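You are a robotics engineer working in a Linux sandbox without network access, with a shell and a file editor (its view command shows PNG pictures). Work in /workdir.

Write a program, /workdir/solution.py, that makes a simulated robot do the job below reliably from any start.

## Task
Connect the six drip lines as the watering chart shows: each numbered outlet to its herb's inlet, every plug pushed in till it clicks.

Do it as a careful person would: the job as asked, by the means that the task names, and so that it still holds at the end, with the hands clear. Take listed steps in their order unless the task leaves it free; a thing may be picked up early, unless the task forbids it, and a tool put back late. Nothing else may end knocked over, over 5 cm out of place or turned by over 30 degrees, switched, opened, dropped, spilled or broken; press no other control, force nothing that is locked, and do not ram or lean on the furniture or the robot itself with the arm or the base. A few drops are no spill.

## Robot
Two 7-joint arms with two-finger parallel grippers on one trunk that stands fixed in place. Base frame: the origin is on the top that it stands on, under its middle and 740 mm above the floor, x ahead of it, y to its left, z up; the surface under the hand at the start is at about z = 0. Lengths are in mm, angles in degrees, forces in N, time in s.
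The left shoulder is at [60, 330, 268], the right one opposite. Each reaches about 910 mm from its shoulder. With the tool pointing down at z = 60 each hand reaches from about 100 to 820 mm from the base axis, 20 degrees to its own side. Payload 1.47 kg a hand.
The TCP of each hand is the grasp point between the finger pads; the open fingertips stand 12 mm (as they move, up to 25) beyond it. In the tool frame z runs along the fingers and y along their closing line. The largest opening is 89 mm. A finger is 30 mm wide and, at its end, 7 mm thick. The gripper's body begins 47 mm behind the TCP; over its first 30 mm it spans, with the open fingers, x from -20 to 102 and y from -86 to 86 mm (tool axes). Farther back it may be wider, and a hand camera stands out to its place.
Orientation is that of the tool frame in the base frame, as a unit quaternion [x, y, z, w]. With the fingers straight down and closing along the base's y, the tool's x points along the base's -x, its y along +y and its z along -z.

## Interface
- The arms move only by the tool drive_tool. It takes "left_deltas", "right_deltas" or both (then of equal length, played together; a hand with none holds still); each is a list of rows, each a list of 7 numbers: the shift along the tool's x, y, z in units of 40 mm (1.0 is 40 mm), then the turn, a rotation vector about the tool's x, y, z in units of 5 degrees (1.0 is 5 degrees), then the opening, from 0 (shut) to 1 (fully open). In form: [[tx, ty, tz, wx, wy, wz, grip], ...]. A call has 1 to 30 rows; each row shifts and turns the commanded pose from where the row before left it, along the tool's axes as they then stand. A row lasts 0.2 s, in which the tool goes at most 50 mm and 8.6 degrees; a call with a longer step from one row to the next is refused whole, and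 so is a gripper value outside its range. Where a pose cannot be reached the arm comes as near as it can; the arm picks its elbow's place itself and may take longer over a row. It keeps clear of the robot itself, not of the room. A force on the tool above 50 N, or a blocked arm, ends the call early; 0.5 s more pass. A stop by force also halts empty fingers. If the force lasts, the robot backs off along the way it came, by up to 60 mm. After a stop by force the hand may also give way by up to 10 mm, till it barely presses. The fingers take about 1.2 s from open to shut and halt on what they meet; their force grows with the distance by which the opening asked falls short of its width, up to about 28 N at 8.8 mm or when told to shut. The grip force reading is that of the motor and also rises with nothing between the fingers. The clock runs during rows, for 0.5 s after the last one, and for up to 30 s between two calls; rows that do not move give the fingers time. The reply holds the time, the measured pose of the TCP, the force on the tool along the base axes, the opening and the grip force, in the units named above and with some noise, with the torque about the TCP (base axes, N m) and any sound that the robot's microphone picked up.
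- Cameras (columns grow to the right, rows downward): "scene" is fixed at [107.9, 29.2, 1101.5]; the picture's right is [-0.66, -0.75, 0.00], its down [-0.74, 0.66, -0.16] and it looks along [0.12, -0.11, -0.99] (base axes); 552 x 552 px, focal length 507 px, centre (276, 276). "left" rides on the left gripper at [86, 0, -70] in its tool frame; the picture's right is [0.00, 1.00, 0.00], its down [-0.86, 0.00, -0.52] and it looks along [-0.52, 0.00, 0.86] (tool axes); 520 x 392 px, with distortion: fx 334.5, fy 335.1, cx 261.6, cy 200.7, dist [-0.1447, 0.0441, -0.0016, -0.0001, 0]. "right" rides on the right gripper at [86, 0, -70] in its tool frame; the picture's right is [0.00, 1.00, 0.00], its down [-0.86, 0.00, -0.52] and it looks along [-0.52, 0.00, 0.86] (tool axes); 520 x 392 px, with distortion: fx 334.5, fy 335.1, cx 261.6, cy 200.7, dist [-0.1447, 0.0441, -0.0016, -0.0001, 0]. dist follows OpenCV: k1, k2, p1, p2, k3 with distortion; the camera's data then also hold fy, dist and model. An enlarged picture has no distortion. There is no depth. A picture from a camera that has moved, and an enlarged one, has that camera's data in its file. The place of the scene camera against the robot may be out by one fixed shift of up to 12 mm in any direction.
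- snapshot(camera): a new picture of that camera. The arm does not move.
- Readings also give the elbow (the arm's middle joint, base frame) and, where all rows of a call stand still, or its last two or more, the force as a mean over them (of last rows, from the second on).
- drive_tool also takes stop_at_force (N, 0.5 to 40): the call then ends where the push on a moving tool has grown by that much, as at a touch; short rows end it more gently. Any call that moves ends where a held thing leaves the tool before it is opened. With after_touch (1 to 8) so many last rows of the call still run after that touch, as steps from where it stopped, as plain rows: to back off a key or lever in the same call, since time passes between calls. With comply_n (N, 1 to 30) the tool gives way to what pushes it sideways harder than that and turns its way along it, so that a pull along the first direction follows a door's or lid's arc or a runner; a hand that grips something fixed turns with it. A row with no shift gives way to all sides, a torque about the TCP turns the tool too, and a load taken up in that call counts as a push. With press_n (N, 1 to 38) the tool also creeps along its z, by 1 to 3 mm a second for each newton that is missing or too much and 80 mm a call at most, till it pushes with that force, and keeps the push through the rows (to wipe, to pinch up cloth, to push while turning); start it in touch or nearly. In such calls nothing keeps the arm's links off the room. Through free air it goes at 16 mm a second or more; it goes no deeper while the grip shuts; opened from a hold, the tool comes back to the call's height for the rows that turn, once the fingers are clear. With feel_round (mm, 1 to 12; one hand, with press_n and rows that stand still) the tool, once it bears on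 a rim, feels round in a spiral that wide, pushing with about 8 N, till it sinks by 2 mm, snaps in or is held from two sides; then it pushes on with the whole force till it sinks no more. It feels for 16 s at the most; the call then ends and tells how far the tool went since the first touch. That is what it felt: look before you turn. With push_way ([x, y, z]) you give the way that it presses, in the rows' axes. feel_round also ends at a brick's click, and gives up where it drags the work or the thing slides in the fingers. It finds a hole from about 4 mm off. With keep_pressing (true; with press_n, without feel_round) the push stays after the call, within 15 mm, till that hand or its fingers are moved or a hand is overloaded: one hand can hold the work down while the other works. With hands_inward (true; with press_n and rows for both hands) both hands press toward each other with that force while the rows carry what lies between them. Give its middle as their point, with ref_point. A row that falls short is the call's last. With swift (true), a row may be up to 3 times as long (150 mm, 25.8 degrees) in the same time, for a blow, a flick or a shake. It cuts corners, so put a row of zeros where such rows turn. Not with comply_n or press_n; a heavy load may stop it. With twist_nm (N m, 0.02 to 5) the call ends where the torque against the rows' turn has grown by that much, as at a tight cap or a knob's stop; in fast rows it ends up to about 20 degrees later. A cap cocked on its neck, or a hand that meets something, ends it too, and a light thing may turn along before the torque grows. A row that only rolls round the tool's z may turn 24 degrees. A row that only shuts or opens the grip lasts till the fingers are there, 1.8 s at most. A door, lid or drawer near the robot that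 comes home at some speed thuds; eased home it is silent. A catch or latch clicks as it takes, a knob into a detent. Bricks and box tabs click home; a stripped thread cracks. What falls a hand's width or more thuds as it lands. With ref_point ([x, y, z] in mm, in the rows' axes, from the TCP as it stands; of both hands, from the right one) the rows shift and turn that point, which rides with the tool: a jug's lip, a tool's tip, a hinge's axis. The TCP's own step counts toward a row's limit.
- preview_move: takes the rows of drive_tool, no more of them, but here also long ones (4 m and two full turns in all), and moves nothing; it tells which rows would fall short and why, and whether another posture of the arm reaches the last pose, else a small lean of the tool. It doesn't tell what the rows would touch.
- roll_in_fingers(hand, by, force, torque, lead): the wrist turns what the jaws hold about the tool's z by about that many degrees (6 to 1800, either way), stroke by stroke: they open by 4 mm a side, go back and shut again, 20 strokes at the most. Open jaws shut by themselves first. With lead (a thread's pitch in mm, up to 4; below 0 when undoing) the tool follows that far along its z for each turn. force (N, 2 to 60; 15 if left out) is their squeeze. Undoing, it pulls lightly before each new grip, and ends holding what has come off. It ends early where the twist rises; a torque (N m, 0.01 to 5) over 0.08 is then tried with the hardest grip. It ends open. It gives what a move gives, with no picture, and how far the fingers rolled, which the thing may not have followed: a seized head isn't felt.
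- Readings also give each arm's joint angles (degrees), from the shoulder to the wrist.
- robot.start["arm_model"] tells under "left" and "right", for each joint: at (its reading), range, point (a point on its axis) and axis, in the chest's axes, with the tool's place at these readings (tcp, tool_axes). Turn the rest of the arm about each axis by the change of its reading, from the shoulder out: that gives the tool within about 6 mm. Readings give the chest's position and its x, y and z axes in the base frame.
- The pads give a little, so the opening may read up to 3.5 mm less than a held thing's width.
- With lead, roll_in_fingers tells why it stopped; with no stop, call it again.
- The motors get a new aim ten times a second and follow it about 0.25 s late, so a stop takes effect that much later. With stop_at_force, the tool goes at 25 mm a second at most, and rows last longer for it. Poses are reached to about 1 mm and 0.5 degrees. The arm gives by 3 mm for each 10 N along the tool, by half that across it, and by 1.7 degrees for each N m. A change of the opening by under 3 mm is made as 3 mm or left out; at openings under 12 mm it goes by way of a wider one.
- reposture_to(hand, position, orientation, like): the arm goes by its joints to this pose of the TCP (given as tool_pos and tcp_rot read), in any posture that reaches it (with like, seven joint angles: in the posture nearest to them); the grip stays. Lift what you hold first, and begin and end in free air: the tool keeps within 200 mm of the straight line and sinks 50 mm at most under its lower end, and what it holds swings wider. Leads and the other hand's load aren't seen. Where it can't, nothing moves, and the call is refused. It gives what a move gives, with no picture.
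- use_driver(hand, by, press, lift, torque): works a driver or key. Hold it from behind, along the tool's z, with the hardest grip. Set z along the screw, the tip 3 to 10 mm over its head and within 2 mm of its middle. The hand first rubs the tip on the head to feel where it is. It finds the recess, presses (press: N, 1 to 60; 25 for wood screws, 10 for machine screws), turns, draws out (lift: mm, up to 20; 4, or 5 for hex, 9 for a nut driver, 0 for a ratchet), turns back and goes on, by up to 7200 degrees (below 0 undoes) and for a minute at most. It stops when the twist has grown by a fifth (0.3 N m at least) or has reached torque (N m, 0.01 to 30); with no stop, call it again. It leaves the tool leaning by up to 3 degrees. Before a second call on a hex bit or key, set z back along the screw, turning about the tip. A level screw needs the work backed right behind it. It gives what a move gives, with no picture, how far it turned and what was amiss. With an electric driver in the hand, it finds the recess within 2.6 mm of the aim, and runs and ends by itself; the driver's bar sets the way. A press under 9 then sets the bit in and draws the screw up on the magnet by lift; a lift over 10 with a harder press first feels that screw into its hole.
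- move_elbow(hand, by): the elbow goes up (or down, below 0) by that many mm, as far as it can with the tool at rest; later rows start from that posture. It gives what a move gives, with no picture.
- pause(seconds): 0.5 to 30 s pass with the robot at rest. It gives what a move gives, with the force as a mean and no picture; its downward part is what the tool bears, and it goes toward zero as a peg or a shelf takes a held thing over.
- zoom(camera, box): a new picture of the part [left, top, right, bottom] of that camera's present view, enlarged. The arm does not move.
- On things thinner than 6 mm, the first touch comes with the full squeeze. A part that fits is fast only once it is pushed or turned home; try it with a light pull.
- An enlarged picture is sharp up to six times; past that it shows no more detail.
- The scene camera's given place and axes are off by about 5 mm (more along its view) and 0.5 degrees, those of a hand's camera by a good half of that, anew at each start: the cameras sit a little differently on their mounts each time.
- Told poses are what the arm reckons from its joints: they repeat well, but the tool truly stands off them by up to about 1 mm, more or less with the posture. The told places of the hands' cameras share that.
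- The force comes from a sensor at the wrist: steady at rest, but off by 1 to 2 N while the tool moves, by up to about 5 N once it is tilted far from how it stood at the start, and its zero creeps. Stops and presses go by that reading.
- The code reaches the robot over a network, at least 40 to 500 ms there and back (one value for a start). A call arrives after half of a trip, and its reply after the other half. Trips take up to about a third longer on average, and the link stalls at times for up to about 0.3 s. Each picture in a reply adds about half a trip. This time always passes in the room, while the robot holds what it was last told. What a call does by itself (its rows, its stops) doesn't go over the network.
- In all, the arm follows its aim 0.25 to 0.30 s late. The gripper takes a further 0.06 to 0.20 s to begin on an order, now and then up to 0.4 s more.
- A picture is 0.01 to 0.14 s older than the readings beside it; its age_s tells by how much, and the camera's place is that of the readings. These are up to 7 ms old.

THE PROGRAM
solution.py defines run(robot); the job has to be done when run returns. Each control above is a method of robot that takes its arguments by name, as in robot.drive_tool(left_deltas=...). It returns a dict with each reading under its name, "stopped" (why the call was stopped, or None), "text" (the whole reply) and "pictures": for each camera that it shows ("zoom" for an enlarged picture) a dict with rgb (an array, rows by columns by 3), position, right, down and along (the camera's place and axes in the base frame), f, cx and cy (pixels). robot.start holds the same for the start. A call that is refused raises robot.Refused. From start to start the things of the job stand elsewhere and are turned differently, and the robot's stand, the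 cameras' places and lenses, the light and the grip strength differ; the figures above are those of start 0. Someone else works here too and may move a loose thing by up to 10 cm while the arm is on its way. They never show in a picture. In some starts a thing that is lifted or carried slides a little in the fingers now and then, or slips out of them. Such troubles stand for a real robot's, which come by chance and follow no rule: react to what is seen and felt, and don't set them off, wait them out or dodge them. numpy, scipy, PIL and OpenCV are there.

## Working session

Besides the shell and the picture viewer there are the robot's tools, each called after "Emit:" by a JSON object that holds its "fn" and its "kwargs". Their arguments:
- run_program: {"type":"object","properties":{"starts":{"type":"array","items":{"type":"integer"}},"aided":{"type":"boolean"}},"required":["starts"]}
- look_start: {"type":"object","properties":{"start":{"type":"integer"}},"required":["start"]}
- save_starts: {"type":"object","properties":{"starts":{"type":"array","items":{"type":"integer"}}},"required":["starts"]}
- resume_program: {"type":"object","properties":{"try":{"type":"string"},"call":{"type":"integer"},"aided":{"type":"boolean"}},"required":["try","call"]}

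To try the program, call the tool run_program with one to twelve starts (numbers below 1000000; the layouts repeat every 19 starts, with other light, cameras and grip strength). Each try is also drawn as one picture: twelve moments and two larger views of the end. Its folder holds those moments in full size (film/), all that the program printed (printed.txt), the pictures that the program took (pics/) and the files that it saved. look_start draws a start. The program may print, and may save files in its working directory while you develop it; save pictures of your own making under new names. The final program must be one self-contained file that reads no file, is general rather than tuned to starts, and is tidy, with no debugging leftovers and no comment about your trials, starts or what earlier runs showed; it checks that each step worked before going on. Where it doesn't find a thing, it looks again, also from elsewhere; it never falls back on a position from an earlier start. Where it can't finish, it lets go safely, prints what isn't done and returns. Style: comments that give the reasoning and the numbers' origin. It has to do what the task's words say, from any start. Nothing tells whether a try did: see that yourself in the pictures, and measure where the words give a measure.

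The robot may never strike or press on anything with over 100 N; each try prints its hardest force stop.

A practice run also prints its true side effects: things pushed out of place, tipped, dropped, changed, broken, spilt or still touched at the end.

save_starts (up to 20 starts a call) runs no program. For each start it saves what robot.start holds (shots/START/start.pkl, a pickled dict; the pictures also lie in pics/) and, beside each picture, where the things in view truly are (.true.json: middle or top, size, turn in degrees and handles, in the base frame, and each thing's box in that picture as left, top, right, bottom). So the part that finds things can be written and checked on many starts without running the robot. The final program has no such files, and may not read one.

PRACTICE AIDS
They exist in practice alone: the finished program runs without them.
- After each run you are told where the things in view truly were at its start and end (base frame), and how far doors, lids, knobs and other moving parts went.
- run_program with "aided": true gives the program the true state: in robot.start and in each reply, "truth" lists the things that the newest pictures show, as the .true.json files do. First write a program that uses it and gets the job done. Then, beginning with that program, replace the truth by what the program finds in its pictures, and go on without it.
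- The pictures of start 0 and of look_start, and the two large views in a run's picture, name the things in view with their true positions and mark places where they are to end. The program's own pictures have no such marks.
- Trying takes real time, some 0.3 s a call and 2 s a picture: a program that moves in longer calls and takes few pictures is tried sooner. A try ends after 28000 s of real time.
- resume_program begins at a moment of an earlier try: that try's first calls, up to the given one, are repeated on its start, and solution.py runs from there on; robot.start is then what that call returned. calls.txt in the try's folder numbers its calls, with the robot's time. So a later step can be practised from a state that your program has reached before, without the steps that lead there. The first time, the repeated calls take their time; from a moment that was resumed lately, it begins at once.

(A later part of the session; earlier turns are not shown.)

Emit:
{"fn": "run_program", "kwargs": {"starts": [3,5,7,9,10,11,12,13,14,15,16,17], "aided": true}}

```text
start 3: the program ran to its end; ended at 974 s after 605 calls; force stops 0; side effects: none; picture: runs/021_start3/film.png
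truly, at the start (base frame, mm): red drip line middle [205.0, -195.0, 5.0]; red plug middle [205.0, 112.0, 9.0], turned -103.0 degrees; red plug middle [205.0, -502.0, 9.0], turned -2.0 degrees; blue drip line middle [239.0, -109.0, 5.0]; blue plug middle [245.0, 198.0, 9.0], turned -142.0 degrees; blue plug middle [207.0, -412.0, 14.0], turned 34.0 degrees; yellow drip line middle [253.0, -208.0, 5.0]; yellow plug middle [265.0, 99.0, 9.0], turned -43.0 degrees; yellow plug middle [240.0, -515.0, 9.0], turned -98.0 degrees; green drip line middle [308.0, -129.0, 5.0]; green plug middle [321.0, 178.0, 9.0], turned -69.0 degrees; green plug middle [295.0, -436.0, 9.0], turned -76.0 degrees; orange drip line middle [333.0, -202.0, 5.0]; orange plug middle [343.0, 104.0, 9.0], turned -40.0 degrees; orange plug middle [340.0, -509.0, 9.0], turned -112.0 degrees; white drip line middle [363.0, -123.0, 5.0]
truly, at the end (base frame, mm): red drip line middle [276.0, -360.0, 18.0]; red plug middle [428.0, -250.0, 42.0], turned 88.0 degrees; red plug middle [428.0, -450.0, 42.0], turned 104.0 degrees; blue drip line middle [301.0, -252.0, 18.0]; blue plug middle [427.0, -106.0, 42.0], turned 71.0 degrees; blue plug middle [427.0, -350.0, 42.0], turned -135.0 degrees; yellow drip line middle [347.0, -67.0, 29.0]; yellow plug middle [428.0, 129.0, 42.0], turned -88.0 degrees; yellow plug middle [428.0, -70.0, 42.0], turned 10.0 degrees; green drip line middle [343.0, -307.0, 25.0]; green plug middle [428.0, -178.0, 42.0], turned 118.0 degrees; green plug middle [428.0, -550.0, 42.0], turned -91.0 degrees; orange drip line middle [322.0, -95.0, 19.0]; orange plug middle [428.0, 31.0, 42.0], turned 43.0 degrees; orange plug middle [427.0, -213.0, 41.0], turned 169.0 degrees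; white drip line middle [345.0, -11.0, 23.0]

start 5: the program ran to its end; ended at 1233 s after 779 calls; force stops 0; side effects: none; picture: runs/021_start5/film.png
truly, at the start (base frame, mm): red drip line middle [217.0, -195.0, 5.0]; red plug middle [217.0, 112.0, 9.0], turned -110.0 degrees; red plug middle [217.0, -502.0, 9.0], turned -45.0 degrees; blue drip line middle [240.0, -123.0, 5.0]; blue plug middle [238.0, 184.0, 9.0], turned -125.0 degrees; blue plug middle [243.0, -430.0, 9.0], turned -108.0 degrees; yellow drip line middle [256.0, -190.0, 5.0]; yellow plug middle [260.0, 117.0, 9.0], turned -38.0 degrees; yellow plug middle [252.0, -497.0, 9.0], turned -112.0 degrees; green drip line middle [298.0, -182.0, 5.0]; green plug middle [301.0, 125.0, 9.0], turned -81.0 degrees; green plug middle [294.0, -489.0, 9.0], turned -74.0 degrees; orange drip line middle [338.0, -194.0, 5.0]; orange plug middle [341.0, 113.0, 9.0], turned 63.0 degrees; orange plug middle [343.0, -501.0, 9.0], turned 94.0 degrees; white drip line middle [363.0, -126.0, 5.0]
truly, at the end (base frame, mm): red drip line middle [320.0, -324.0, 19.0]; red plug middle [428.0, -178.0, 42.0], turned 49.0 degrees; red plug middle [428.0, -549.0, 42.0], turned -156.0 degrees; blue drip line middle [300.0, -294.0, 22.0]; blue plug middle [428.0, -250.0, 42.0], turned 92.0 degrees; blue plug middle [428.0, -450.0, 42.0], turned 165.0 degrees; yellow drip line middle [326.0, -6.0, 23.0]; yellow plug middle [427.0, 229.0, 42.0], turned -13.0 degrees; yellow plug middle [428.0, -142.0, 42.0], turned 179.0 degrees; green drip line middle [314.0, -103.0, 23.0]; green plug middle [428.0, 30.0, 42.0], turned -71.0 degrees; green plug middle [428.0, -214.0, 42.0], turned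 122.0 degrees; orange drip line middle [339.0, -58.0, 23.0]; orange plug middle [428.0, 129.0, 42.0], turned 92.0 degrees; orange plug middle [428.0, -70.0, 42.0], turned 88.0 degrees; white drip line middle [311.0, -252.0, 21.0]

start 7: the program ran to its end; ended at 1342 s after 766 calls; force stops 1, the hardest at 56 N; side effects: none; picture: runs/021_start7/film.png
truly, at the start (base frame, mm): red drip line middle [205.0, 20.0, 5.0]; red plug middle [203.0, 327.0, 9.0], turned -98.0 degrees; red plug middle [206.0, -287.0, 9.0], turned -46.0 degrees; blue drip line middle [219.0, 92.0, 5.0]; blue plug middle [215.0, 399.0, 9.0], turned -133.0 degrees; blue plug middle [222.0, -215.0, 9.0], turned -97.0 degrees; yellow drip line middle [260.0, 4.0, 5.0]; yellow plug middle [260.0, 311.0, 9.0], turned -41.0 degrees; yellow plug middle [260.0, -303.0, 9.0], turned -110.0 degrees; green drip line middle [278.0, 87.0, 5.0]; green plug middle [272.0, 394.0, 9.0], turned -75.0 degrees; green plug middle [285.0, -220.0, 9.0], turned -77.0 degrees; orange drip line middle [336.0, -6.0, 8.0]; orange plug middle [329.0, 299.0, 10.0], turned 5.0 degrees; orange plug middle [350.0, -312.0, 9.0], turned -168.0 degrees; white drip line middle [339.0, 53.0, 5.0]
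truly, at the end (base frame, mm): red drip line middle [279.0, -150.0, 19.0]; red plug middle [428.0, -50.0, 42.0], turned -49.0 degrees; red plug middle [428.0, -250.0, 42.0], turned -24.0 degrees; blue drip line middle [314.0, -132.0, 18.0]; blue plug middle [428.0, 22.0, 42.0], turned 9.0 degrees; blue plug middle [427.0, -350.0, 42.0], turned -107.0 degrees; yellow drip line middle [326.0, 206.0, 21.0]; yellow plug middle [427.0, 429.0, 42.0], turned 91.0 degrees; yellow plug middle [428.0, 58.0, 42.0], turned 80.0 degrees; green drip line middle [314.0, 37.0, 18.0]; green plug middle [427.0, 95.0, 42.0], turned 55.0 degrees; green plug middle [427.0, -150.0, 42.0], turned -108.0 degrees; orange drip line middle [316.0, 78.0, 27.0]; orange plug middle [427.0, 230.0, 41.0], turned 88.0 degrees; orange plug middle [427.0, -13.0, 42.0], turned -91.0 degrees; white drip line middle [341.0, 130.0, 32.0]

start 9: the program ran to its end; ended at 1074 s after 623 calls; force stops 0; side effects: none; picture: runs/021_start9/film.png
truly, at the start (base frame, mm): red drip line middle [212.0, -153.0, 5.0]; red plug middle [198.0, 154.0, 9.0], turned -108.0 degrees; red plug middle [215.0, -460.0, 9.0], turned -51.0 degrees; blue drip line middle [225.0, -76.0, 5.0]; blue plug middle [218.0, 231.0, 9.0], turned -132.0 degrees; blue plug middle [231.0, -383.0, 9.0], turned -94.0 degrees; yellow drip line middle [281.0, -139.0, 5.0]; yellow plug middle [285.0, 168.0, 9.0], turned -48.0 degrees; yellow plug middle [278.0, -446.0, 9.0], turned 165.0 degrees; green drip line middle [293.0, -66.0, 5.0]; green plug middle [295.0, 241.0, 9.0], turned -39.0 degrees; green plug middle [289.0, -373.0, 9.0], turned -18.0 degrees; orange drip line middle [321.0, -143.0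, 5.0]; orange plug middle [323.0, 164.0, 9.0], turned -40.0 degrees; orange plug middle [319.0, -450.0, 9.0], turned -110.0 degrees; white drip line middle [368.0, -73.0, 5.0]
truly, at the end (base frame, mm): red drip line middle [300.0, 77.0, 19.0]; red plug middle [428.0, 280.0, 41.0], turned -86.0 degrees; red plug middle [427.0, -92.0, 42.0], turned -65.0 degrees; blue drip line middle [300.0, -236.0, 24.0]; blue plug middle [428.0, -199.0, 42.0], turned 105.0 degrees; blue plug middle [427.0, -400.0, 42.0], turned -135.0 degrees; yellow drip line middle [319.0, -3.0, 27.0]; yellow plug middle [428.0, 179.0, 42.0], turned -88.0 degrees; yellow plug middle [428.0, -20.0, 42.0], turned 89.0 degrees; green drip line middle [300.0, -297.0, 18.0]; green plug middle [427.0, -128.0, 42.0], turned 10.0 degrees; green plug middle [428.0, -500.0, 42.0], turned 137.0 degrees; orange drip line middle [319.0, -90.0, 17.0]; orange plug middle [428.0, 80.0, 42.0], turned -89.0 degrees; orange plug middle [428.0, -164.0, 42.0], turned -161.0 degrees; white drip line middle [337.0, -161.0, 19.0]

start 10: the program ran to its end; ended at 843 s after 507 calls; force stops 0; side effects: none; picture: runs/021_start10/film.png
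truly, at the start (base frame, mm): red drip line middle [208.0, -142.0, 5.0]; red plug middle [213.0, 165.0, 9.0], turned -99.0 degrees; red plug middle [203.0, -449.0, 9.0], turned -47.0 degrees; blue drip line middle [231.0, -68.0, 5.0]; blue plug middle [224.0, 239.0, 9.0], turned -132.0 degrees; blue plug middle [237.0, -375.0, 9.0], turned -96.0 degrees; yellow drip line middle [273.0, -160.0, 5.0]; yellow plug middle [271.0, 147.0, 9.0], turned -41.0 degrees; yellow plug middle [274.0, -467.0, 9.0], turned -109.0 degrees; green drip line middle [292.0, -84.0, 5.0]; green plug middle [292.0, 224.0, 9.0], turned -76.0 degrees; green plug middle [292.0, -391.0, 9.0], turned -78.0 degrees; orange drip line middle [328.0, -87.0, 5.0]; orange plug middle [330.0, 220.0, 9.0], turned -41.0 degrees; orange plug middle [327.0, -394.0, 9.0], turned -114.0 degrees; white drip line middle [370.0, -75.0, 5.0]
truly, at the end (base frame, mm): red drip line middle [217.0, -17.0, 13.0]; red plug middle [223.0, 217.0, 9.0], turned 161.0 degrees; red plug middle [427.0, -92.0, 42.0], turned -25.0 degrees; blue drip line middle [269.0, -7.0, 15.0]; blue plug middle [241.0, 233.0, 10.0], turned 180.0 degrees; blue plug middle [428.0, -20.0, 42.0], turned 74.0 degrees; yellow drip line middle [293.0, -76.0, 17.0]; yellow plug middle [428.0, 80.0, 42.0], turned -89.0 degrees; yellow plug middle [428.0, -164.0, 42.0], turned -169.0 degrees; green drip line middle [242.0, -105.0, 14.0]; green plug middle [427.0, -199.0, 41.0], turned -7.0 degrees; green plug middle [311.0, -153.0, 10.0], turned 60.0 degrees; orange drip line middle [352.0, -143.0, 15.0]; orange plug middle [428.0, -128.0, 42.0], turned 84.0 degrees; orange plug middle [328.0, -395.0, 9.0], turned 91.0 degrees; white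 drip line middle [353.0, -176.0, 17.0]

start 11: the program ran to its end; ended at 1170 s after 715 calls; force stops 0; side effects: none; picture: runs/021_start11/film.png
truly, at the start (base frame, mm): red drip line middle [205.0, 5.0, 5.0]; red plug middle [205.0, 312.0, 9.0], turned -107.0 degrees; blue drip line middle [227.0, 83.0, 5.0]; blue plug middle [223.0, 390.0, 9.0], turned -139.0 degrees; yellow drip line middle [273.0, -1.0, 5.0]; yellow plug middle [262.0, 306.0, 9.0], turned -39.0 degrees; green drip line middle [308.0, 87.0, 5.0]; green plug middle [313.0, 395.0, 9.0], turned -77.0 degrees; orange drip line middle [347.0, -2.0, 5.0]; orange plug middle [343.0, 305.0, 9.0], turned -40.0 degrees; orange plug middle [350.0, -309.0, 9.0], turned -109.0 degrees; white drip line middle [364.0, 82.0, 5.0]; white plug middle [363.0, 389.0, 9.0], turned -76.0 degrees; white plug middle [366.0, -225.0, 9.0], turned -77.0 degrees
truly, at the end (base frame, mm): red drip line middle [275.0, 216.0, 18.0]; red plug middle [428.0, 330.0, 41.0], turned -2.0 degrees; blue drip line middle [353.0, -225.0, 25.0]; blue plug middle [428.0, -50.0, 42.0], turned -31.0 degrees; blue plug middle [428.0, -251.0, 42.0], turned -86.0 degrees; yellow drip line middle [316.0, 205.0, 22.0]; yellow plug middle [427.0, 429.0, 42.0], turned -88.0 degrees; yellow plug middle [427.0, 58.0, 42.0], turned 0.0 degrees; green drip line middle [347.0, -104.0, 23.0]; green plug middle [428.0, 22.0, 42.0], turned 63.0 degrees; green plug middle [425.0, -349.0, 42.0], turned -92.0 degrees; orange drip line middle [351.0, 41.0, 18.0]; orange plug middle [427.0, 230.0, 42.0], turned 90.0 degrees; orange plug middle [428.0, -14.0, 42.0], turned 88.0 degrees; white drip line middle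 [319.0, 26.0, 18.0]; white plug middle [428.0, -150.0, 42.0], turned -157.0 degrees

start 12: the program ran to its end; ended at 900 s after 562 calls; force stops 0; side effects: none; picture: runs/021_start12/film.png
truly, at the start (base frame, mm): red drip line middle [217.0, -108.0, 5.0]; red plug middle [197.0, 198.0, 9.0], turned -105.0 degrees; red plug middle [232.0, -415.0, 9.0], turned -32.0 degrees; blue drip line middle [239.0, -3.0, 7.0]; blue plug middle [210.0, 300.0, 9.0], turned -123.0 degrees; blue plug middle [347.0, -280.0, 9.0], turned -50.0 degrees; yellow drip line middle [261.0, -69.0, 5.0]; yellow plug middle [251.0, 238.0, 9.0], turned -43.0 degrees; yellow plug middle [271.0, -376.0, 9.0], turned -103.0 degrees; green drip line middle [299.0, -23.0, 5.0]; green plug middle [295.0, 284.0, 9.0], turned -72.0 degrees; green plug middle [295.0, -330.0, 9.0], turned -74.0 degrees; orange drip line middle [323.0, -102.0, 5.0]; orange plug middle [342.0, 205.0, 9.0], turned -50.0 degrees; orange plug middle [304.0, -408.0, 9.0], turned -93.0 degrees; white drip line middle [367.0, -25.0, 5.0]
truly, at the end (base frame, mm): red drip line middle [305.0, 118.0, 22.0]; red plug middle [428.0, 330.0, 42.0], turned -112.0 degrees; red plug middle [428.0, -42.0, 42.0], turned -30.0 degrees; blue drip line middle [288.0, 85.0, 20.0]; blue plug middle [428.0, 230.0, 42.0], turned -14.0 degrees; blue plug middle [428.0, 29.0, 42.0], turned 12.0 degrees; yellow drip line middle [327.0, -164.0, 26.0]; yellow plug middle [427.0, -149.0, 42.0], turned 82.0 degrees; yellow plug middle [428.0, -350.0, 42.0], turned -92.0 degrees; green drip line middle [349.0, -205.0, 24.0]; green plug middle [428.0, -78.0, 42.0], turned 80.0 degrees; green plug middle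 [428.0, -449.0, 42.0], turned -91.0 degrees; orange drip line middle [351.0, -1.0, 28.0]; orange plug middle [428.0, 130.0, 42.0], turned -92.0 degrees; orange plug middle [428.0, -113.0, 42.0], turned 66.0 degrees; white drip line middle [337.0, -99.0, 18.0]

start 13: the program ran to its end; ended at 1195 s after 670 calls; force stops 0; side effects: none; picture: runs/021_start13/film.png
truly, at the start (base frame, mm): red drip line middle [205.0, 5.0, 5.0]; red plug middle [205.0, 312.0, 9.0], turned -113.0 degrees; red plug middle [205.0, -302.0, 9.0], turned -46.0 degrees; blue drip line middle [257.0, 89.0, 5.0]; blue plug middle [266.0, 396.0, 9.0], turned -133.0 degrees; blue plug middle [248.0, -218.0, 9.0], turned -102.0 degrees; yellow drip line middle [278.0, -1.0, 5.0]; yellow plug middle [290.0, 305.0, 9.0], turned -50.0 degrees; yellow plug middle [283.0, -308.0, 9.0], turned -103.0 degrees; green drip line middle [318.0, 87.0, 5.0]; green plug middle [317.0, 394.0, 9.0], turned -59.0 degrees; green plug middle [319.0, -220.0, 9.0], turned -74.0 degrees; orange drip line middle [337.0, 9.0, 5.0]; orange plug middle [329.0, 316.0, 9.0], turned -40.0 degrees; orange plug middle [345.0, -298.0, 9.0], turned -111.0 degrees; white drip line middle [357.0, 83.0, 5.0]
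truly, at the end (base frame, mm): red drip line middle [300.0, -88.0, 27.0]; red plug middle [428.0, -50.0, 42.0], turned -103.0 degrees; red plug middle [428.0, -250.0, 42.0], turned -101.0 degrees; blue drip line middle [318.0, -131.0, 18.0]; blue plug middle [428.0, 22.0, 42.0], turned 153.0 degrees; blue plug middle [427.0, -350.0, 42.0], turned 92.0 degrees; yellow drip line middle [299.0, 230.0, 19.0]; yellow plug middle [427.0, 430.0, 42.0], turned -90.0 degrees; yellow plug middle [428.0, 58.0, 42.0], turned -162.0 degrees; green drip line middle [335.0, 163.0, 23.0]; green plug middle [428.0, 330.0, 42.0], turned -90.0 degrees; green plug middle [427.0, 129.0, 42.0], turned 61.0 degrees; orange drip line middle [359.0, 65.0, 21.0]; orange plug middle [427.0, 230.0, 42.0], turned -90.0 degrees; orange plug middle [428.0, -14.0, 42.0], turned 168.0 degrees; white drip line middle [338.0, -17.0, 20.0]

start 14: the program ran to its end; ended at 756 s after 475 calls; force stops 0; side effects: none; picture: runs/021_start14/film.png
truly, at the start (base frame, mm): red drip line middle [212.0, -94.0, 5.0]; red plug middle [205.0, 214.0, 9.0], turned -104.0 degrees; red plug middle [219.0, -401.0, 9.0], turned -41.0 degrees; blue drip line middle [232.0, -11.0, 5.0]; blue plug middle [242.0, 296.0, 9.0], turned -134.0 degrees; blue plug middle [225.0, -318.0, 9.0], turned -99.0 degrees; yellow drip line middle [270.0, -108.0, 5.0]; yellow plug middle [263.0, 199.0, 9.0], turned -39.0 degrees; yellow plug middle [277.0, -415.0, 9.0], turned -114.0 degrees; green drip line middle [309.0, -18.0, 5.0]; green plug middle [301.0, 289.0, 9.0], turned -79.0 degrees; green plug middle [317.0, -325.0, 9.0], turned -72.0 degrees; orange drip line middle [333.0, -109.0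, 5.0]; orange plug middle [328.0, 198.0, 9.0], turned -41.0 degrees; orange plug middle [337.0, -416.0, 9.0], turned -112.0 degrees; white drip line middle [362.0, -37.0, 5.0]
truly, at the end (base frame, mm): red drip line middle [307.0, 58.0, 26.0]; red plug middle [428.0, 230.0, 42.0], turned -73.0 degrees; red plug middle [427.0, 29.0, 42.0], turned -146.0 degrees; blue drip line middle [296.0, -190.0, 22.0]; blue plug middle [428.0, -150.0, 42.0], turned -105.0 degrees; blue plug middle [427.0, -350.0, 42.0], turned -92.0 degrees; yellow drip line middle [309.0, 115.0, 20.0]; yellow plug middle [428.0, 329.0, 42.0], turned -16.0 degrees; yellow plug middle [428.0, -42.0, 42.0], turned -64.0 degrees; green drip line middle [298.0, -82.0, 14.0]; green plug middle [428.0, -77.0, 42.0], turned 12.0 degrees; green plug middle [320.0, -316.0, 9.0], turned 3.0 degrees; orange drip line middle [305.0, -41.0, 18.0]; orange plug middle [428.0, 130.0, 42.0], turned -88.0 degrees; orange plug middle [427.0, -115.0, 42.0], turned -102.0 degrees; white drip line middle [335.0, -112.0, 18.0]

start 15: the program ran to its end; ended at 1016 s after 613 calls; force stops 0; side effects: none; picture: runs/021_start15/film.png
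truly, at the start (base frame, mm): red drip line middle [205.0, 24.0, 5.0]; red plug middle [204.0, 331.0, 9.0], turned -107.0 degrees; blue drip line middle [238.0, 75.0, 5.0]; blue plug middle [238.0, 382.0, 9.0], turned -136.0 degrees; yellow drip line middle [279.0, -12.0, 5.0]; yellow plug middle [270.0, 294.0, 9.0], turned -43.0 degrees; yellow plug middle [300.0, -318.0, 9.0], turned -75.0 degrees; green drip line middle [291.0, 51.0, 7.0]; green plug middle [298.0, 355.0, 9.0], turned -69.0 degrees; orange drip line middle [347.0, -5.0, 5.0]; orange plug middle [334.0, 302.0, 9.0], turned 67.0 degrees; orange plug middle [362.0, -312.0, 9.0], turned -90.0 degrees; white drip line middle [359.0, 67.0, 7.0]; white plug middle [366.0, 374.0, 9.0], turned -143.0 degrees; white plug middle [334.0, -239.0, 9.0], turned -99.0 degrees
truly, at the end (base frame, mm): red drip line middle [308.0, 156.0, 21.0]; red plug middle [427.0, 329.0, 42.0], turned -16.0 degrees; red plug middle [428.0, 129.0, 42.0], turned 132.0 degrees; blue drip line middle [312.0, -81.0, 20.0]; blue plug middle [427.0, -49.0, 42.0], turned 76.0 degrees; blue plug middle [428.0, -250.0, 42.0], turned -178.0 degrees; yellow drip line middle [323.0, 204.0, 18.0]; yellow plug middle [427.0, 429.0, 42.0], turned 23.0 degrees; yellow plug middle [428.0, 58.0, 42.0], turned 13.0 degrees; green drip line middle [314.0, -129.0, 21.0]; green plug middle [427.0, 23.0, 41.0], turned 7.0 degrees; green plug middle [427.0, -350.0, 41.0], turned -92.0 degrees; orange drip line middle [363.0, 40.0, 17.0]; orange plug middle [428.0, 229.0, 42.0], turned 92.0 degrees; orange plug middle [428.0, -14.0, 42.0], turned -29.0 degrees; white drip line middle [377.0, -8.0, 30.0]

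start 16: the program ran to its end; ended at 930 s after 564 calls; force stops 0; side effects: none; picture: runs/021_start16/film.png
truly, at the start (base frame, mm): red drip line middle [203.0, -107.0, 5.0]; red plug middle [201.0, 200.0, 9.0], turned -105.0 degrees; red plug middle [204.0, -414.0, 9.0], turned -52.0 degrees; blue drip line middle [228.0, -25.0, 5.0]; blue plug middle [221.0, 283.0, 9.0], turned -137.0 degrees; blue plug middle [235.0, -332.0, 9.0], turned -60.0 degrees; yellow drip line middle [279.0, -98.0, 5.0]; yellow plug middle [274.0, 208.0, 9.0], turned -42.0 degrees; yellow plug middle [308.0, -402.0, 9.0], turned -85.0 degrees; green drip line middle [279.0, -6.0, 7.0]; green plug middle [285.0, 298.0, 9.0], turned -29.0 degrees; green plug middle [192.0, -290.0, 9.0], turned -122.0 degrees; orange drip line middle [326.0, -99.0, 5.0]; orange plug middle [319.0, 208.0, 9.0], turned -60.0 degrees; orange plug middle [332.0, -406.0, 9.0], turned -102.0 degrees; white drip line middle [350.0, -22.0, 5.0]
truly, at the end (base frame, mm): red drip line middle [317.0, 50.0, 28.0]; red plug middle [427.0, 229.0, 42.0], turned 24.0 degrees; red plug middle [428.0, 30.0, 43.0], turned 16.0 degrees; blue drip line middle [313.0, -183.0, 20.0]; blue plug middle [427.0, -150.0, 43.0], turned 158.0 degrees; blue plug middle [428.0, -350.0, 42.0], turned 89.0 degrees; yellow drip line middle [320.0, -34.0, 19.0]; yellow plug middle [428.0, 130.0, 42.0], turned -25.0 degrees; yellow plug middle [428.0, -114.0, 42.0], turned 71.0 degrees; green drip line middle [338.0, -206.0, 32.0]; green plug middle [428.0, -77.0, 42.0], turned -26.0 degrees; green plug middle [428.0, -450.0, 42.0], turned -97.0 degrees; orange drip line middle [328.0, 95.0,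 22.0]; orange plug middle [428.0, 329.0, 42.0], turned -88.0 degrees; orange plug middle [427.0, -42.0, 42.0], turned 30.0 degrees; white drip line middle [318.0, -123.0, 23.0]

start 17: the program ran to its end; ended at 837 s after 512 calls; force stops 0; side effects: none; picture: runs/021_start17/film.png
truly, at the start (base frame, mm): red drip line middle [203.0, -53.0, 5.0]; red plug middle [203.0, 254.0, 9.0], turned -105.0 degrees; red plug middle [204.0, -360.0, 9.0], turned -45.0 degrees; blue drip line middle [239.0, -23.0, 5.0]; blue plug middle [238.0, 284.0, 9.0], turned -136.0 degrees; blue plug middle [239.0, -330.0, 9.0], turned -100.0 degrees; yellow drip line middle [268.0, -108.0, 5.0]; yellow plug middle [269.0, 199.0, 9.0], turned -44.0 degrees; yellow plug middle [268.0, -415.0, 9.0], turned -112.0 degrees; green drip line middle [323.0, -28.0, 5.0]; green plug middle [330.0, 279.0, 9.0], turned -74.0 degrees; green plug middle [315.0, -335.0, 9.0], turned -75.0 degrees; orange drip line middle [351.0, -111.0, 5.0]; orange plug middle [340.0, 196.0, 9.0], turned -40.0 degrees; orange plug middle [364.0, -418.0, 9.0], turned -157.0 degrees; white drip line middle [370.0, -25.0, 5.0]
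truly, at the end (base frame, mm): red drip line middle [278.0, 134.0, 19.0]; red plug middle [428.0, 230.0, 42.0], turned 37.0 degrees; red plug middle [428.0, 30.0, 42.0], turned -117.0 degrees; blue drip line middle [279.0, -235.0, 22.0]; blue plug middle [428.0, -150.0, 42.0], turned -165.0 degrees; blue plug middle [428.0, -350.0, 42.0], turned 92.0 degrees; yellow drip line middle [310.0, 115.0, 20.0]; yellow plug middle [428.0, 330.0, 42.0], turned -90.0 degrees; yellow plug middle [427.0, -42.0, 42.0], turned 8.0 degrees; green drip line middle [313.0, -231.0, 26.0]; green plug middle [428.0, -78.0, 42.0], turned 72.0 degrees; green plug middle [428.0, -450.0, 42.0], turned -90.0 degrees; orange drip line middle [349.0, -61.0, 20.0]; orange plug middle [428.0, 130.0, 42.0], turned 173.0 degrees; orange plug middle [428.0, -114.0, 42.0], turned 90.0 degrees; white drip line middle [305.0, -181.0, 21.0]
```

```bash
cd /workdir && cp -r src src_021 && for s in 3 5 7 9 10 11 12 13 14 15 16 17; do echo "== $s"; grep -E "Trying|Looking|Stopped|done|All six|Error|pop|corrected|STEP.* (pull|shift)" runs/021_start$s/printed.txt | cut -c1-200; done
```

```text
== 3
[62] STEP t=104 shift white [373. 185.   9.] ('outlet 2 from the left', 'left', False) -90 12
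[70] Trying again: the fingers came down on something else.
[75] STEP t=126 shift white [374. 185.   9.] ('outlet 2 from the left', 'left', False) -100 12
[83] Trying again: the fingers came down on something else.
[88] STEP t=149 shift white [374. 185.   9.] ('outlet 2 from the left', 'left', False) -80 12
[97] Trying again: the fingers missed the white plug.
[102] STEP t=173 pull white [374. 185.   9.] ('outlet 2 from the left', None, False) 0 7.0
[122] Trying again: the fingers came down on something else.
[222] STEP t=361 shift green [320. 179.   9.] ('outlet 4 from the left', 'left', False) -90 12
[288] Trying again: the fingers came down on something else.
[483] Trying again: the fingers came down on something else.
[489] STEP t=775 shift white [359. 144.   9.] ('inlet 1 from the left', 'right', False) 180 7.0
[537] STEP t=853 shift green [ 269. -445.    9.] ('inlet 6 from the left', 'right', True) 90 12
[605] All six lines are connected as the chart shows.
== 5
[72] Trying again: the fingers came down on something else.
[85] Trying again: the fingers came down on something else.
[118] STEP t=184 shift orange [ 342. -503.    9.] ('outlet 3 from the left', 'right', False) 0 7.0
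[126] Trying again: the fingers came down on something else.
[172] Trying again: the fingers came down on something else.
[178] STEP t=273 shift orange [ 343. -503.    9.] ('outlet 1 from the left', 'right', False) 180 7.0
[234] Trying again: the fingers came down on something else.
[240] STEP t=375 shift white [ 396. -515.    9.] ('inlet 4 from the left', 'right', False) 90 12
[302] Trying again: the right arm fell short.
[346] STEP t=556 shift blue [239. 187.   9.] ('outlet 6 from the left', 'left', True) -90 12
[384] Trying again: the fingers came down on something else.
[389] STEP t=629 shift blue [271. 138.   9.] ('outlet 6 from the left', 'left', False) -90 12
[557] Trying again: the white plug sits badly in the fingers.
[576] corrected 4.5
[587] Trying again: the white plug sits badly in the fingers.
[590] STEP t=939 shift white [ 319. -511.    9.] ('inlet 4 from the left', 'right', True) 90 12
[606] Trying again: the fingers missed the white plug.
[652] STEP t=1032 shift white [ 316. -506.    9.] ('inlet 4 from the left', 'right', False) 100 12
[662] Trying again: the fingers missed the white plug.
[668] STEP t=1065 shift white [ 315. -507.    9.] ('inlet 4 from the left', 'right', True) 80 12
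[684] Trying again: the fingers missed the white plug.
[745] corrected 3.6
[778] Trying again: the white plug sits badly in the fingers.
[779] Not done: no plug is in inlet 4 from the left.
== 7
[71] Trying again: the fingers came down on something else.
[84] Trying again: the fingers came down on something else.
[117] STEP t=193 shift white [347. 357.   9.] ('outlet 4 from the left', 'left', False) 180 7.0
[144] Trying again: the fingers came down on something else.
[157] Trying again: the fingers came down on something else.
[190] STEP t=324 shift white [ 323. -293.    9.] ('outlet 1 from the left', 'right', False) 0 7.0
[262] Trying again: stopped in row 20 (right hand): the force on the tool passed its limit at 56 N (the readings are from after the stop); the commanded pose is now the measured one.
[285] Trying again: the white plug sits badly in the fingers.
[450] Trying again: the fingers came down on something else.
[455] STEP t=805 shift orange [330. 276.   9.] ('inlet 3 from the left', 'left', False) -90 12
[479] Trying again: the fingers came down on something else.
[484] STEP t=859 shift orange [294. 204.   9.] ('inlet 3 from the left', 'left', False) -90 12
[508] Trying again: the fingers came down on something else.
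[521] Trying again: the fingers came down on something else.
[526] STEP t=932 shift orange [310. 267.   9.] ('inlet 3 from the left', 'left', True) 180 7.0
[594] Trying again: the fingers came down on something else.
[615] Trying again: the fingers came down on something else.
[765] Trying again: the white plug sits badly in the fingers.
[766] Not done: no plug is in inlet 2 from the left.
== 9
[135] Trying again: the fingers came down on something else.
[155] Trying again: the fingers came down on something else.
[223] corrected 6.2
[261] Trying again: the red plug sits badly in the fingers.
[310] STEP t=517 shift yellow [ 273. -445.    9.] ('outlet 1 from the left', 'right', False) 0 7.0
[318] Trying again: the fingers came down on something else.
[323] STEP t=537 shift yellow [ 274. -445.    9.] ('outlet 1 from the left', 'right', False) 180 7.0
[415] STEP t=698 shift white [ 359. -409.    9.] ('inlet 4 from the left', 'right', False) 180 7.0
[623] All six lines are connected as the chart shows.
== 10
[203] Trying again: the fingers came down on something else.
[273] STEP t=420 shift green [ 375. -190.    9.] ('inlet 5 from the left', 'right', False) -90 12
[276] Trying again: the green plug lies too close to the boxes.
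[280] STEP t=439 shift green [ 375. -190.    9.] ('inlet 5 from the left', 'right', False) 90 12
[284] Trying again: the green plug is not where it was seen.
[287] STEP t=453 shift green [ 374. -190.    9.] ('inlet 5 from the left', 'right', False) -100 12
[290] Trying again: the green plug lies too close to the boxes.
[294] STEP t=473 shift green [ 375. -189.    9.] ('inlet 5 from the left', 'right', False) 100 12
[298] Trying again: the green plug is not where it was seen.
[330] STEP t=533 shift white [ 364. -411.    9.] ('inlet 4 from the left', 'right', False) 180 7.0
[356] Trying again: the fingers came down on something else.
[369] Trying again: the fingers came down on something else.
[374] STEP t=615 shift green [ 352. -221.    9.] ('inlet 5 from the left', 'right', False) 90 12
[382] Trying again: the fingers came down on something else.
[389] STEP t=642 shift green [ 352. -222.    9.] ('inlet 5 from the left', 'right', False) 80 12
[397] Trying again: the fingers came down on something else.
[432] STEP t=712 shift green [ 351. -223.    9.] ('inlet 5 from the left', 'right', False) 0 7.0
[440] Trying again: the fingers came down on something else.
[445] STEP t=732 shift green [ 355. -220.    9.] ('inlet 5 from the left', 'right', False) 100 12
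[470] Trying again: the fingers came down on something else.
[475] STEP t=787 shift blue [239. 233.   9.] ('inlet 2 from the left', 'left', True) -90 12
[490] Trying again: the fingers came down on something else.
[504] Trying again: the fingers came down on something else.
[507] Not done: no plug is in inlet 1 from the left, inlet 2 from the left, inlet 5 from the left, inlet 6 from the left.
== 11
[72] Trying again: the fingers came down on something else.
[209] STEP t=324 shift white [ 408. -302.    9.] ('inlet 4 from the left', 'right', False) 90 12
[225] STEP t=354 shift red [ 207. -302.    9.] ('outlet 1 from the left', 'right', True) 180 7.0
[242] Trying again: the fingers came down on something else.
[254] STEP t=404 shift red [ 207. -302.    9.] ('outlet 1 from the left', 'right', True) 0 7.0
[417] STEP t=657 shift red [214. 358.   9.] ('inlet 2 from the left', 'left', True) 180 7.0
[521] Trying again: the fingers came down on something else.
[545] Trying again: the fingers came down on something else.
[568] STEP t=898 pull yellow [249. 321.   9.] ('inlet 1 from the left', None, False) 0 7.0
[615] STEP t=982 pull green [ 304. -250.    9.] ('inlet 6 from the left', None, False) 0 7.0
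[635] Trying again: the fingers came down on something else.
[640] STEP t=1030 pull green [ 295. -292.    9.] ('inlet 6 from the left', None, False) 0 7.0
[715] All six lines are connected as the chart shows.
== 12
[141] Trying again: the fingers came down on something else.
[209] Trying again: the fingers came down on something else.
[317] STEP t=479 shift white [ 370. -369.    9.] ('inlet 4 from the left', 'right', False) 180 7.0
[483] STEP t=750 shift red [183. 292.   9.] ('inlet 1 from the left', 'left', True) 180 7.0
[562] All six lines are connected as the chart shows.
== 13
[138] Trying again: the fingers came down on something else.
[184] STEP t=314 shift green [314. 396.   9.] ('outlet 6 from the left', 'left', True) -90 12
[196] Trying again: the left arm cannot take the green plug where it has to go.
[205] STEP t=350 shift green [314. 396.   9.] ('outlet 6 from the left', 'left', True) -80 12
[217] Trying again: the left arm cannot take the green plug where it has to go.
[221] STEP t=378 shift white [ 385. -286.    9.] ('inlet 4 from the left', 'right', False) 90 12
[440] Trying again: the fingers came down on something else.
[445] STEP t=779 shift green [297. 432.   9.] ('inlet 2 from the left', 'left', True) -90 12
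[460] Trying again: the fingers came down on something else.
[516] Trying again: the fingers came down on something else.
[527] STEP t=924 shift green [298. 432.   9.] ('inlet 2 from the left', 'left', False) 0 7.0
[535] Trying again: the fingers came down on something else.
[548] Trying again: the fingers came down on something else.
[553] STEP t=967 shift green [300. 433.   9.] ('inlet 2 from the left', 'left', False) 180 7.0
[579] Trying again: the fingers came down on something else.
[670] All six lines are connected as the chart shows.
== 14
[190] STEP t=287 shift blue [241. 296.   9.] ('outlet 6 from the left', 'left', True) 180 7.0
[291] STEP t=448 shift white [ 367. -391.    9.] ('inlet 4 from the left', 'right', False) 180 7.0
[475] Not done: no plug is in inlet 6 from the left.
== 15
[184] corrected 3.0
[221] STEP t=359 shift red [ 203. -283.    9.] ('outlet 1 from the left', 'right', True) 180 7.0
[499] STEP t=812 shift green [ 148. -289.    9.] ('inlet 6 from the left', 'right', True) -90 25
[512] Trying again: the right arm cannot take the green plug where it has to go.
[534] STEP t=875 pull green [ 148. -289.    9.] ('inlet 6 from the left', None, False) 0 7.0
[613] Not done: no plug is in inlet 4 from the left.
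== 16
[71] Trying again: the fingers came down on something else.
[205] STEP t=318 shift blue [222. 283.   9.] ('outlet 6 from the left', 'left', True) 180 7.0
[276] STEP t=434 shift white [ 413. -406.    9.] ('inlet 4 from the left', 'right', False) 80 12
[292] STEP t=462 pull white [ 413. -405.    9.] ('inlet 4 from the left', None, False) 0 7.0
[489] STEP t=789 pull green [ 139. -366.    9.] ('inlet 6 from the left', None, False) 0 7.0
[564] All six lines are connected as the chart shows.
== 17
[153] STEP t=228 shift blue [237. 283.   9.] ('outlet 6 from the left', 'left', True) 180 7.0
[216] STEP t=330 pull white [ 433. -497.    9.] ('inlet 4 from the left', None, False) 0 7.0
[267] STEP t=417 shift white [ 400. -507.    9.] ('inlet 4 from the left', 'right', False) 90 25
[512] All six lines are connected as the chart shows.
```

```bash
cd /workdir && for s in 3 5 7 12 13 16; do echo "== $s"; grep -B3 "came down" runs/021_start$s/printed.txt | grep -v "came down" | grep -v '^--' | sed -E 's/lean [-0-9]+ \[[^]]*\]//' | cut -c1-170; done | head -120
```

```text
== 3
[67] pick [372.4 182.9   9.3] yaw 91.0 pitch 2.8 roll -0.8 clarity 4.03  
[69]    down [ 0.4 -0.4  8.5] [0.4 0.2 0.4] True
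[70]    down [ 0.3 -0.9  8.1] [ 0.2 -0.3  1.4] True
[80] pick [374.  182.5   9.2] yaw 86.9 pitch -0.7 roll -2.4 clarity 4.33  
[82]    down [-0.4 -0.4  6.6] [0.  0.3 1.1] True
[83]    down [-0.5 -0.5  6.6] [-0.1  0.3  0.6] True
[119] pick [321.8 176.9   9.6] yaw 87.1 pitch 0.2 roll 0.2 clarity 3.15  true [-0.9  0.1 -0.6] tilt 90
[121]    down [-0.3 -0.2  3.6] [-0.4  0.4  1.5] True
[122]    down [-0.5 -0.2  3.5] [0.2 0.2 1.4] True
[285] pick [ 203.4 -500.7    9.6] yaw -90.4 pitch -0.1 roll 0.1 clarity 3.29  true [ 0.6 -0.3 -0.6] tilt 90
[287]    down [-0.5 -0.  13.3] [-0.7 -0.1  3.2] True
[288]    down [-0.4 -0.1 13.4] [-0.7  0.1  3.2] True
[480] pick [ 269.3 -445.1   10.7] yaw -103.9 pitch 5.0 roll -4.6 clarity 2.80  true [-1.1  0.  -0.8] tilt 95
[482]    down [1.8 0.6 5.2] [ 2.2 -0.2  2.7] True
[483]    down [1.4 0.7 5.5] [ 3.1 -0.3  2. ] True
== 5
[69] pick [ 342.  -501.7    8.6] yaw -89.3 pitch 1.0 roll 0.4 clarity 3.00  true [0.9 1.7 0.3] tilt 90
[71]    down [ 0.3 -0.9 14.8] [ 0.3 -0.3  0.9] True
[72]    down [-0.1 -0.7 14.7] [ 0.3 -0.3  1.3] True
[82] pick [ 341.8 -502.     8.5] yaw -90.6 pitch 0.7 roll 0.6 clarity 2.96  true [0.2 1.  0.5] tilt 90
[84]    down [ 0.3 -0.3 14.5] [-0.3 -0.3  0.8] True
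[85]    down [ 0.6 -0.2 14.5] [-0.6 -0.5  1.3] True
[123] pick [ 341.8 -502.4    8.4] yaw -90.2 pitch 1.1 roll -0.3 clarity 3.24  true [0.3 1.4 0.6] tilt 90
[125]    down [-0.1 -0.  14.9] [ 0.1 -0.9  1.2] True
[126]    down [ 0.4 -0.1 14.8] [-0.9 -0.8  2. ] True
[169] pick [238.  183.7   9. ] yaw 90.3 pitch 0.8 roll -0.3 clarity 3.18  true [ 0.  -0.7 -0. ] tilt 90
[171]    down [ 0.7 -0.2  5.1] [ 0.8 -0.7  2. ] True
[172]    down [ 0.9 -0.2  5.1] [0.2 0.  1.8] True
[231] pick [238.2 184.1   8.6] yaw 90.4 pitch 1.2 roll -0.5 clarity 3.18  true [-0.2 -1.1  0.4] tilt 90
[233]    down [ 0.4 -0.8  6. ] [ 0.6 -0.2  1.2] True
[234]    down [ 0.6 -0.8  5.9] [0.4 0.5 2.3] True
[381] pick [272.4 133.6   9.3] yaw 81.7 pitch 1.0 roll -0.7 clarity 3.17  true [-0.5 -0.6 -0.3] tilt 90
[383]    down [ 0.2 -1.   4.8] [ 0.6 -1.2  1.8] True
[384]    down [-0.3 -0.2  4.7] [ 1.  -0.9  1.6] True
== 7
[68] pick [345.5 357.   10.1] yaw 92.6 pitch 5.2 roll -0.0 clarity 4.12  
[70]    down [ 0.9 -0.3  4.4] [0.4 0.8 0.6] True
[71]    down [ 0.3 -0.5  4.5] [0.3 0.8 0.7] True
[81] pick [345.5 357.6   9.3] yaw 92.9 pitch 5.5 roll -0.6 clarity 4.04  
[83]    down [0.3 0.2 5.3] [0.2 0.9 0.6] True
[84]    down [0.2 0.2 5.4] [0.2 0.4 0. ] True
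[141] pick [ 323.7 -293.4    9.8] yaw -81.4 pitch 10.9 roll -0.3 clarity 3.43  
[143]    down [ 0.5 -0.1  5.7] [ 0.5 -0.1  0.4] True
[144]    down [ 0.5 -1.2  5.8] [ 0.2 -0.2  0.1] True
[154] pick [ 323.6 -293.    10.2] yaw -81.5 pitch 4.8 roll -0.4 clarity 4.09  
[156]    down [0.3 0.1 4.6] [-0.2  0.1  0.8] True
[157]    down [ 0.6 -0.1  4.6] [-0.3  0.2  1.4] True
[447] pick [324.8 276.    8.3] yaw 90.6 pitch 0.3 roll -0.1 clarity 3.60  true [0.3 1.  0.7] tilt 90
[449]    down [ 1.3 -0.6  5.3] [-1.5 -1.   3. ] True
[450]    down [ 2.3 -0.8  5.7] [-0.4 -0.7  3.1] True
[476] pick [291.7 203.6   8.6] yaw 114.1 pitch 0.1 roll -0.2 clarity 3.77  true [-0.3  1.4  0.4] tilt 90
[478]    down [ 0.9 -0.1  5.5] [-1.1 -0.7  1.1] True
[479]    down [ 0.5 -0.3  4.9] [-1.2 -0.1  2.2] True
[505] pick [306.3 267.8   9.4] yaw 110.1 pitch 1.7 roll -7.3 clarity 3.66  true [0.1 1.2 0.6] tilt 92
[507]    down [ 0.2 -0.2  4.8] [-1.2 -0.4  1.5] True
[508]    down [ 0.  -0.2  4.7] [-1.4 -0.5  1.5] True
[518] pick [306.6 268.1   9.3] yaw 109.0 pitch 2.4 roll -6.8 clarity 3.28  true [-0.2  0.9  0.6] tilt 92
[520]    down [-0.1 -0.3  5.5] [-1.4 -0.5  1.6] True
[521]    down [-0.  -0.2  5.3] [-1.8 -0.5  2.3] True
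[591] pick [222.9 244.5   9.6] yaw 164.4 pitch 0.4 roll 23.9 clarity 3.83  
[593]    down [ 0.4 -0.1  4.1] [-0.9 -0.5  1.4] True
[594]    down [ 0.4 -0.1  4.2] [-1.4 -0.6  1.4] True
[612] pick [223.7 244.4  10.7] yaw 164.1 pitch 0.5 roll 21.7 clarity 3.98  
[614]    down [ 0.3 -0.1  3.8] [-0.6 -0.8  1.5] True
[615]    down [ 0.3 -0.1  3.7] [-0.9 -0.8  1.4] True
== 12
[138] pick [ 269.3 -376.2    8.9] yaw -88.6 pitch 0.8 roll 0.0 clarity 3.76  true [0.6 1.2 0.1] tilt 90
[140]    down [-0.   0.9  9.4] [-1.   0.1  2.6] True
[141]    down [1.7 0.4 4.4] [-1.   0.   2.4] True
[206] pick [ 269.2 -376.2    9.1] yaw -89.3 pitch 0.7 roll 0.4 clarity 3.71  true [ 0.8  1.2 -0.2] tilt 90
[208]    down [ 0.  -0.3  5. ] [0.2 0.1 0.8] True
[209]    down [-0.2 -0.3  4.9] [0.  0.4 0.8] True
== 13
[135] pick [316.  393.6   8.8] yaw 90.0 pitch 1.0 roll 0.3 clarity 2.39  true [ 1.  -0.6  0.2] tilt 90
[137]    down [ 0.9  0.3 15.8] [ 0.   0.5 -0.1] True
[138]    down [ 0.5 -0.6 15.3] [-0.1  0.1  0.5] True
[437] pick [297.  429.3   9.4] yaw 97.5 pitch 0.7 roll -0.1 clarity 2.76  true [ 1.1 -0.3 -0.4] tilt 90
[439]    down [ 0.7  0.1 13.8] [ 0.7 -0.7  1.6] True
[440]    down [ 0.7  0.6 13.9] [ 0.3 -0.4  0.7] True
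[457] pick [298.2 430.5   9.5] yaw 99.2 pitch 3.2 roll -0.4 clarity 2.79  true [-0.  -1.5 -0.5] tilt 90
[459]    down [0.3 0.5 6.6] [0.1 0.3 0.4] True
[460]    down [0.7 0.4 6.6] [-0.1  0.4  0.8] True
[513] pick [297.3 429.3   9.3] yaw 97.3 pitch 0.8 roll -0.1 clarity 2.74  true [ 0.8 -0.3 -0.3] tilt 90
[515]    down [ 0.6  0.3 14.7] [ 0.5  0.3 -0.4] True
[516]    down [ 1.2  0.3 14.5] [0.4 0.1 0.7] True
[532] pick [297.7 430.    8.2] yaw 97.2 pitch 1.0 roll 0.2 clarity 2.78  true [ 1.4 -1.   0.7] tilt 90
[534]    down [ 0.7  0.5 15.5] [0.3 0.4 0.9] True
[535]    down [ 1.   0.4 15.6] [0.6 0.1 1.4] True
[545] pick [291.4 392.4   9.9] yaw 94.9 pitch 0.9 roll -16.5 clarity 3.71  true [ 1.7 -0.4  0.1] tilt 90
[547]    down [0.4 0.3 3.7] [-0.5  0.3  1.7] True
[548]    down [0.6 0.4 3.7] [-0.7  0.2  2.1] True
[576] pick [329.1 410.1   6.5] yaw 117.3 pitch 17.1 roll 27.0 clarity 2.04  true [ 3.4 -1.9  3.2] tilt 90
[578]    down [-0.2  0.1  6. ] [0.1 0.4 0.5] True
[579]    down [-0.   0.1  6. ] [0.1 0.2 0.6] True
== 16
[68] pick [ 332.  -404.9    8.6] yaw -89.2 pitch 0.4 roll 0.0 clarity 3.36  true [-0.  -0.1  0.4] tilt 90
[70]    down [ 1.1  0.4 13.2] [-0.1 -0.1 -0.3] True
[71]    down [0.7 0.1 4.9] [0.8 0.  1. ] True
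```

```bash
cd /workdir && cat dev/calls.py dev/pics.py; grep -h -E "^\[[0-9]+\]    down|shut" runs/021_start14/printed.txt | head -30
```

```text
exec(open('/workdir/dev/lg.py').read())
L=getlog(sys.argv[1]); a,b=int(sys.argv[2]),int(sys.argv[3])
for i in range(a,min(b+1,len(L))):
    n,k,r=L[i]
    h='left' if 'left_deltas' in k else 'right' if 'right_deltas' in k else k.get('hand')
    if h and h+'_tool_pos' in r:
        R=Rotation.from_quat(r[h+'_tcp_rot']).as_matrix()
        print(i,n[:5],h,len(k.get(h+'_deltas',[])),'t%.1f'%r['time'],np.array(r[h+'_tool_pos']),'yaw %.0f'%wrap(yaw_of(R[:,1])-90),np.round(r[h+'_joint angles']).astype(int),'F',np.array(r[h+'_ft_force']),'op',r[h+'_opening'],r.get('heard',''),(r['stopped'] or '')[:110])
    else: print(i,n,str(r.get('refused',''))[:200], r.get('text','')[:200] if n=='preview_move' else '')
exec(open('/workdir/dev/lg.py').read())
L=getlog(sys.argv[1]); cols=int(sys.argv[2]); ims=[]
for i in map(int,sys.argv[3:]):
    while not L[i][2].get('pictures'): i-=1
    im=cv2.resize(np.ascontiguousarray(pic(L[i])['rgb'][::-1,::-1]),(520,392)); cv2.putText(im,str(i),(3,14),0,0.5,(255,0,255),1); ims.append(im)
save('a.png',grid(ims,cols))
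[40]    down [-0.7 -0.4 -0.7] [0.3 0.  0.7] True
[42] shut 16.0 [-1.2  1.3  6.7] 29.2 None
[73]    down [ 0.6 -0.3 -0.3] [-0.5  0.9  0.7] True
[75] shut 16.8 [-3.2  0.2  8.2] 29.3 None
[103]    down [ 0.6 -0.2  0.7] [ 0.6 -0.5  0.9] True
[105] shut 16.0 [-0.1  0.6  5.6] 29.2 None
[132]    down [-0.  -0.7 -0.3] [ 0.2 -0.5  0.6] True
[134] shut 16.0 [-0.8 -0.2  6.5] 29.2 None
[169]    down [ 0.5 -0.5 -0.2] [-0.1  0.1  1.1] True
[171] shut 16.0 [-2.4  0.3  7.4] 29.0 None
[205]    down [ 0.7 -0.   0.5] [-0.3  0.3  0.9] True
[207] shut 16.0 [1.5 2.1 6.4] 29.1 None
[228]    down [ 0.2 -0.3  0.1] [-0.1  0.1  1. ] True
[230] shut 16.0 [-3.5  1.4  9.1] 29.1 None
[260]    down [ 1.   0.1 -1.8] [0.3 0.  0.8] True
[262] shut 14.1 [0.6 1.2 6. ] 28.9 None
[299]    down [ 0.4 -0.4 -0. ] [0.  0.  1.1] True
[301] shut 16.0 [-3.3 -1.7 10.3] 29.5 None
[318]    down [ 0.5 -0.3 -0.2] [-0.5 -0.3  1.2] True
[320] shut 15.7 [-2.1 -0.1  6.6] 29.4 None
[358]    down [0.1 0.2 0.5] [0.1 0.5 0.5] True
[360] shut 16.0 [-0.6  1.1  6.5] 29.1 None
[394]    down [ 0.3 -0.3 -1.4] [ 0.2 -0.4  0.8] True
[396] shut 15.2 [-0.9 -0.6  8.3] 29.0 None
[435]    down [1.  0.1 0.8] [-1.1  0.5  0.4] True
[437] shut 16.0 [-2.9  2.   7.5] 29.0 None
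```

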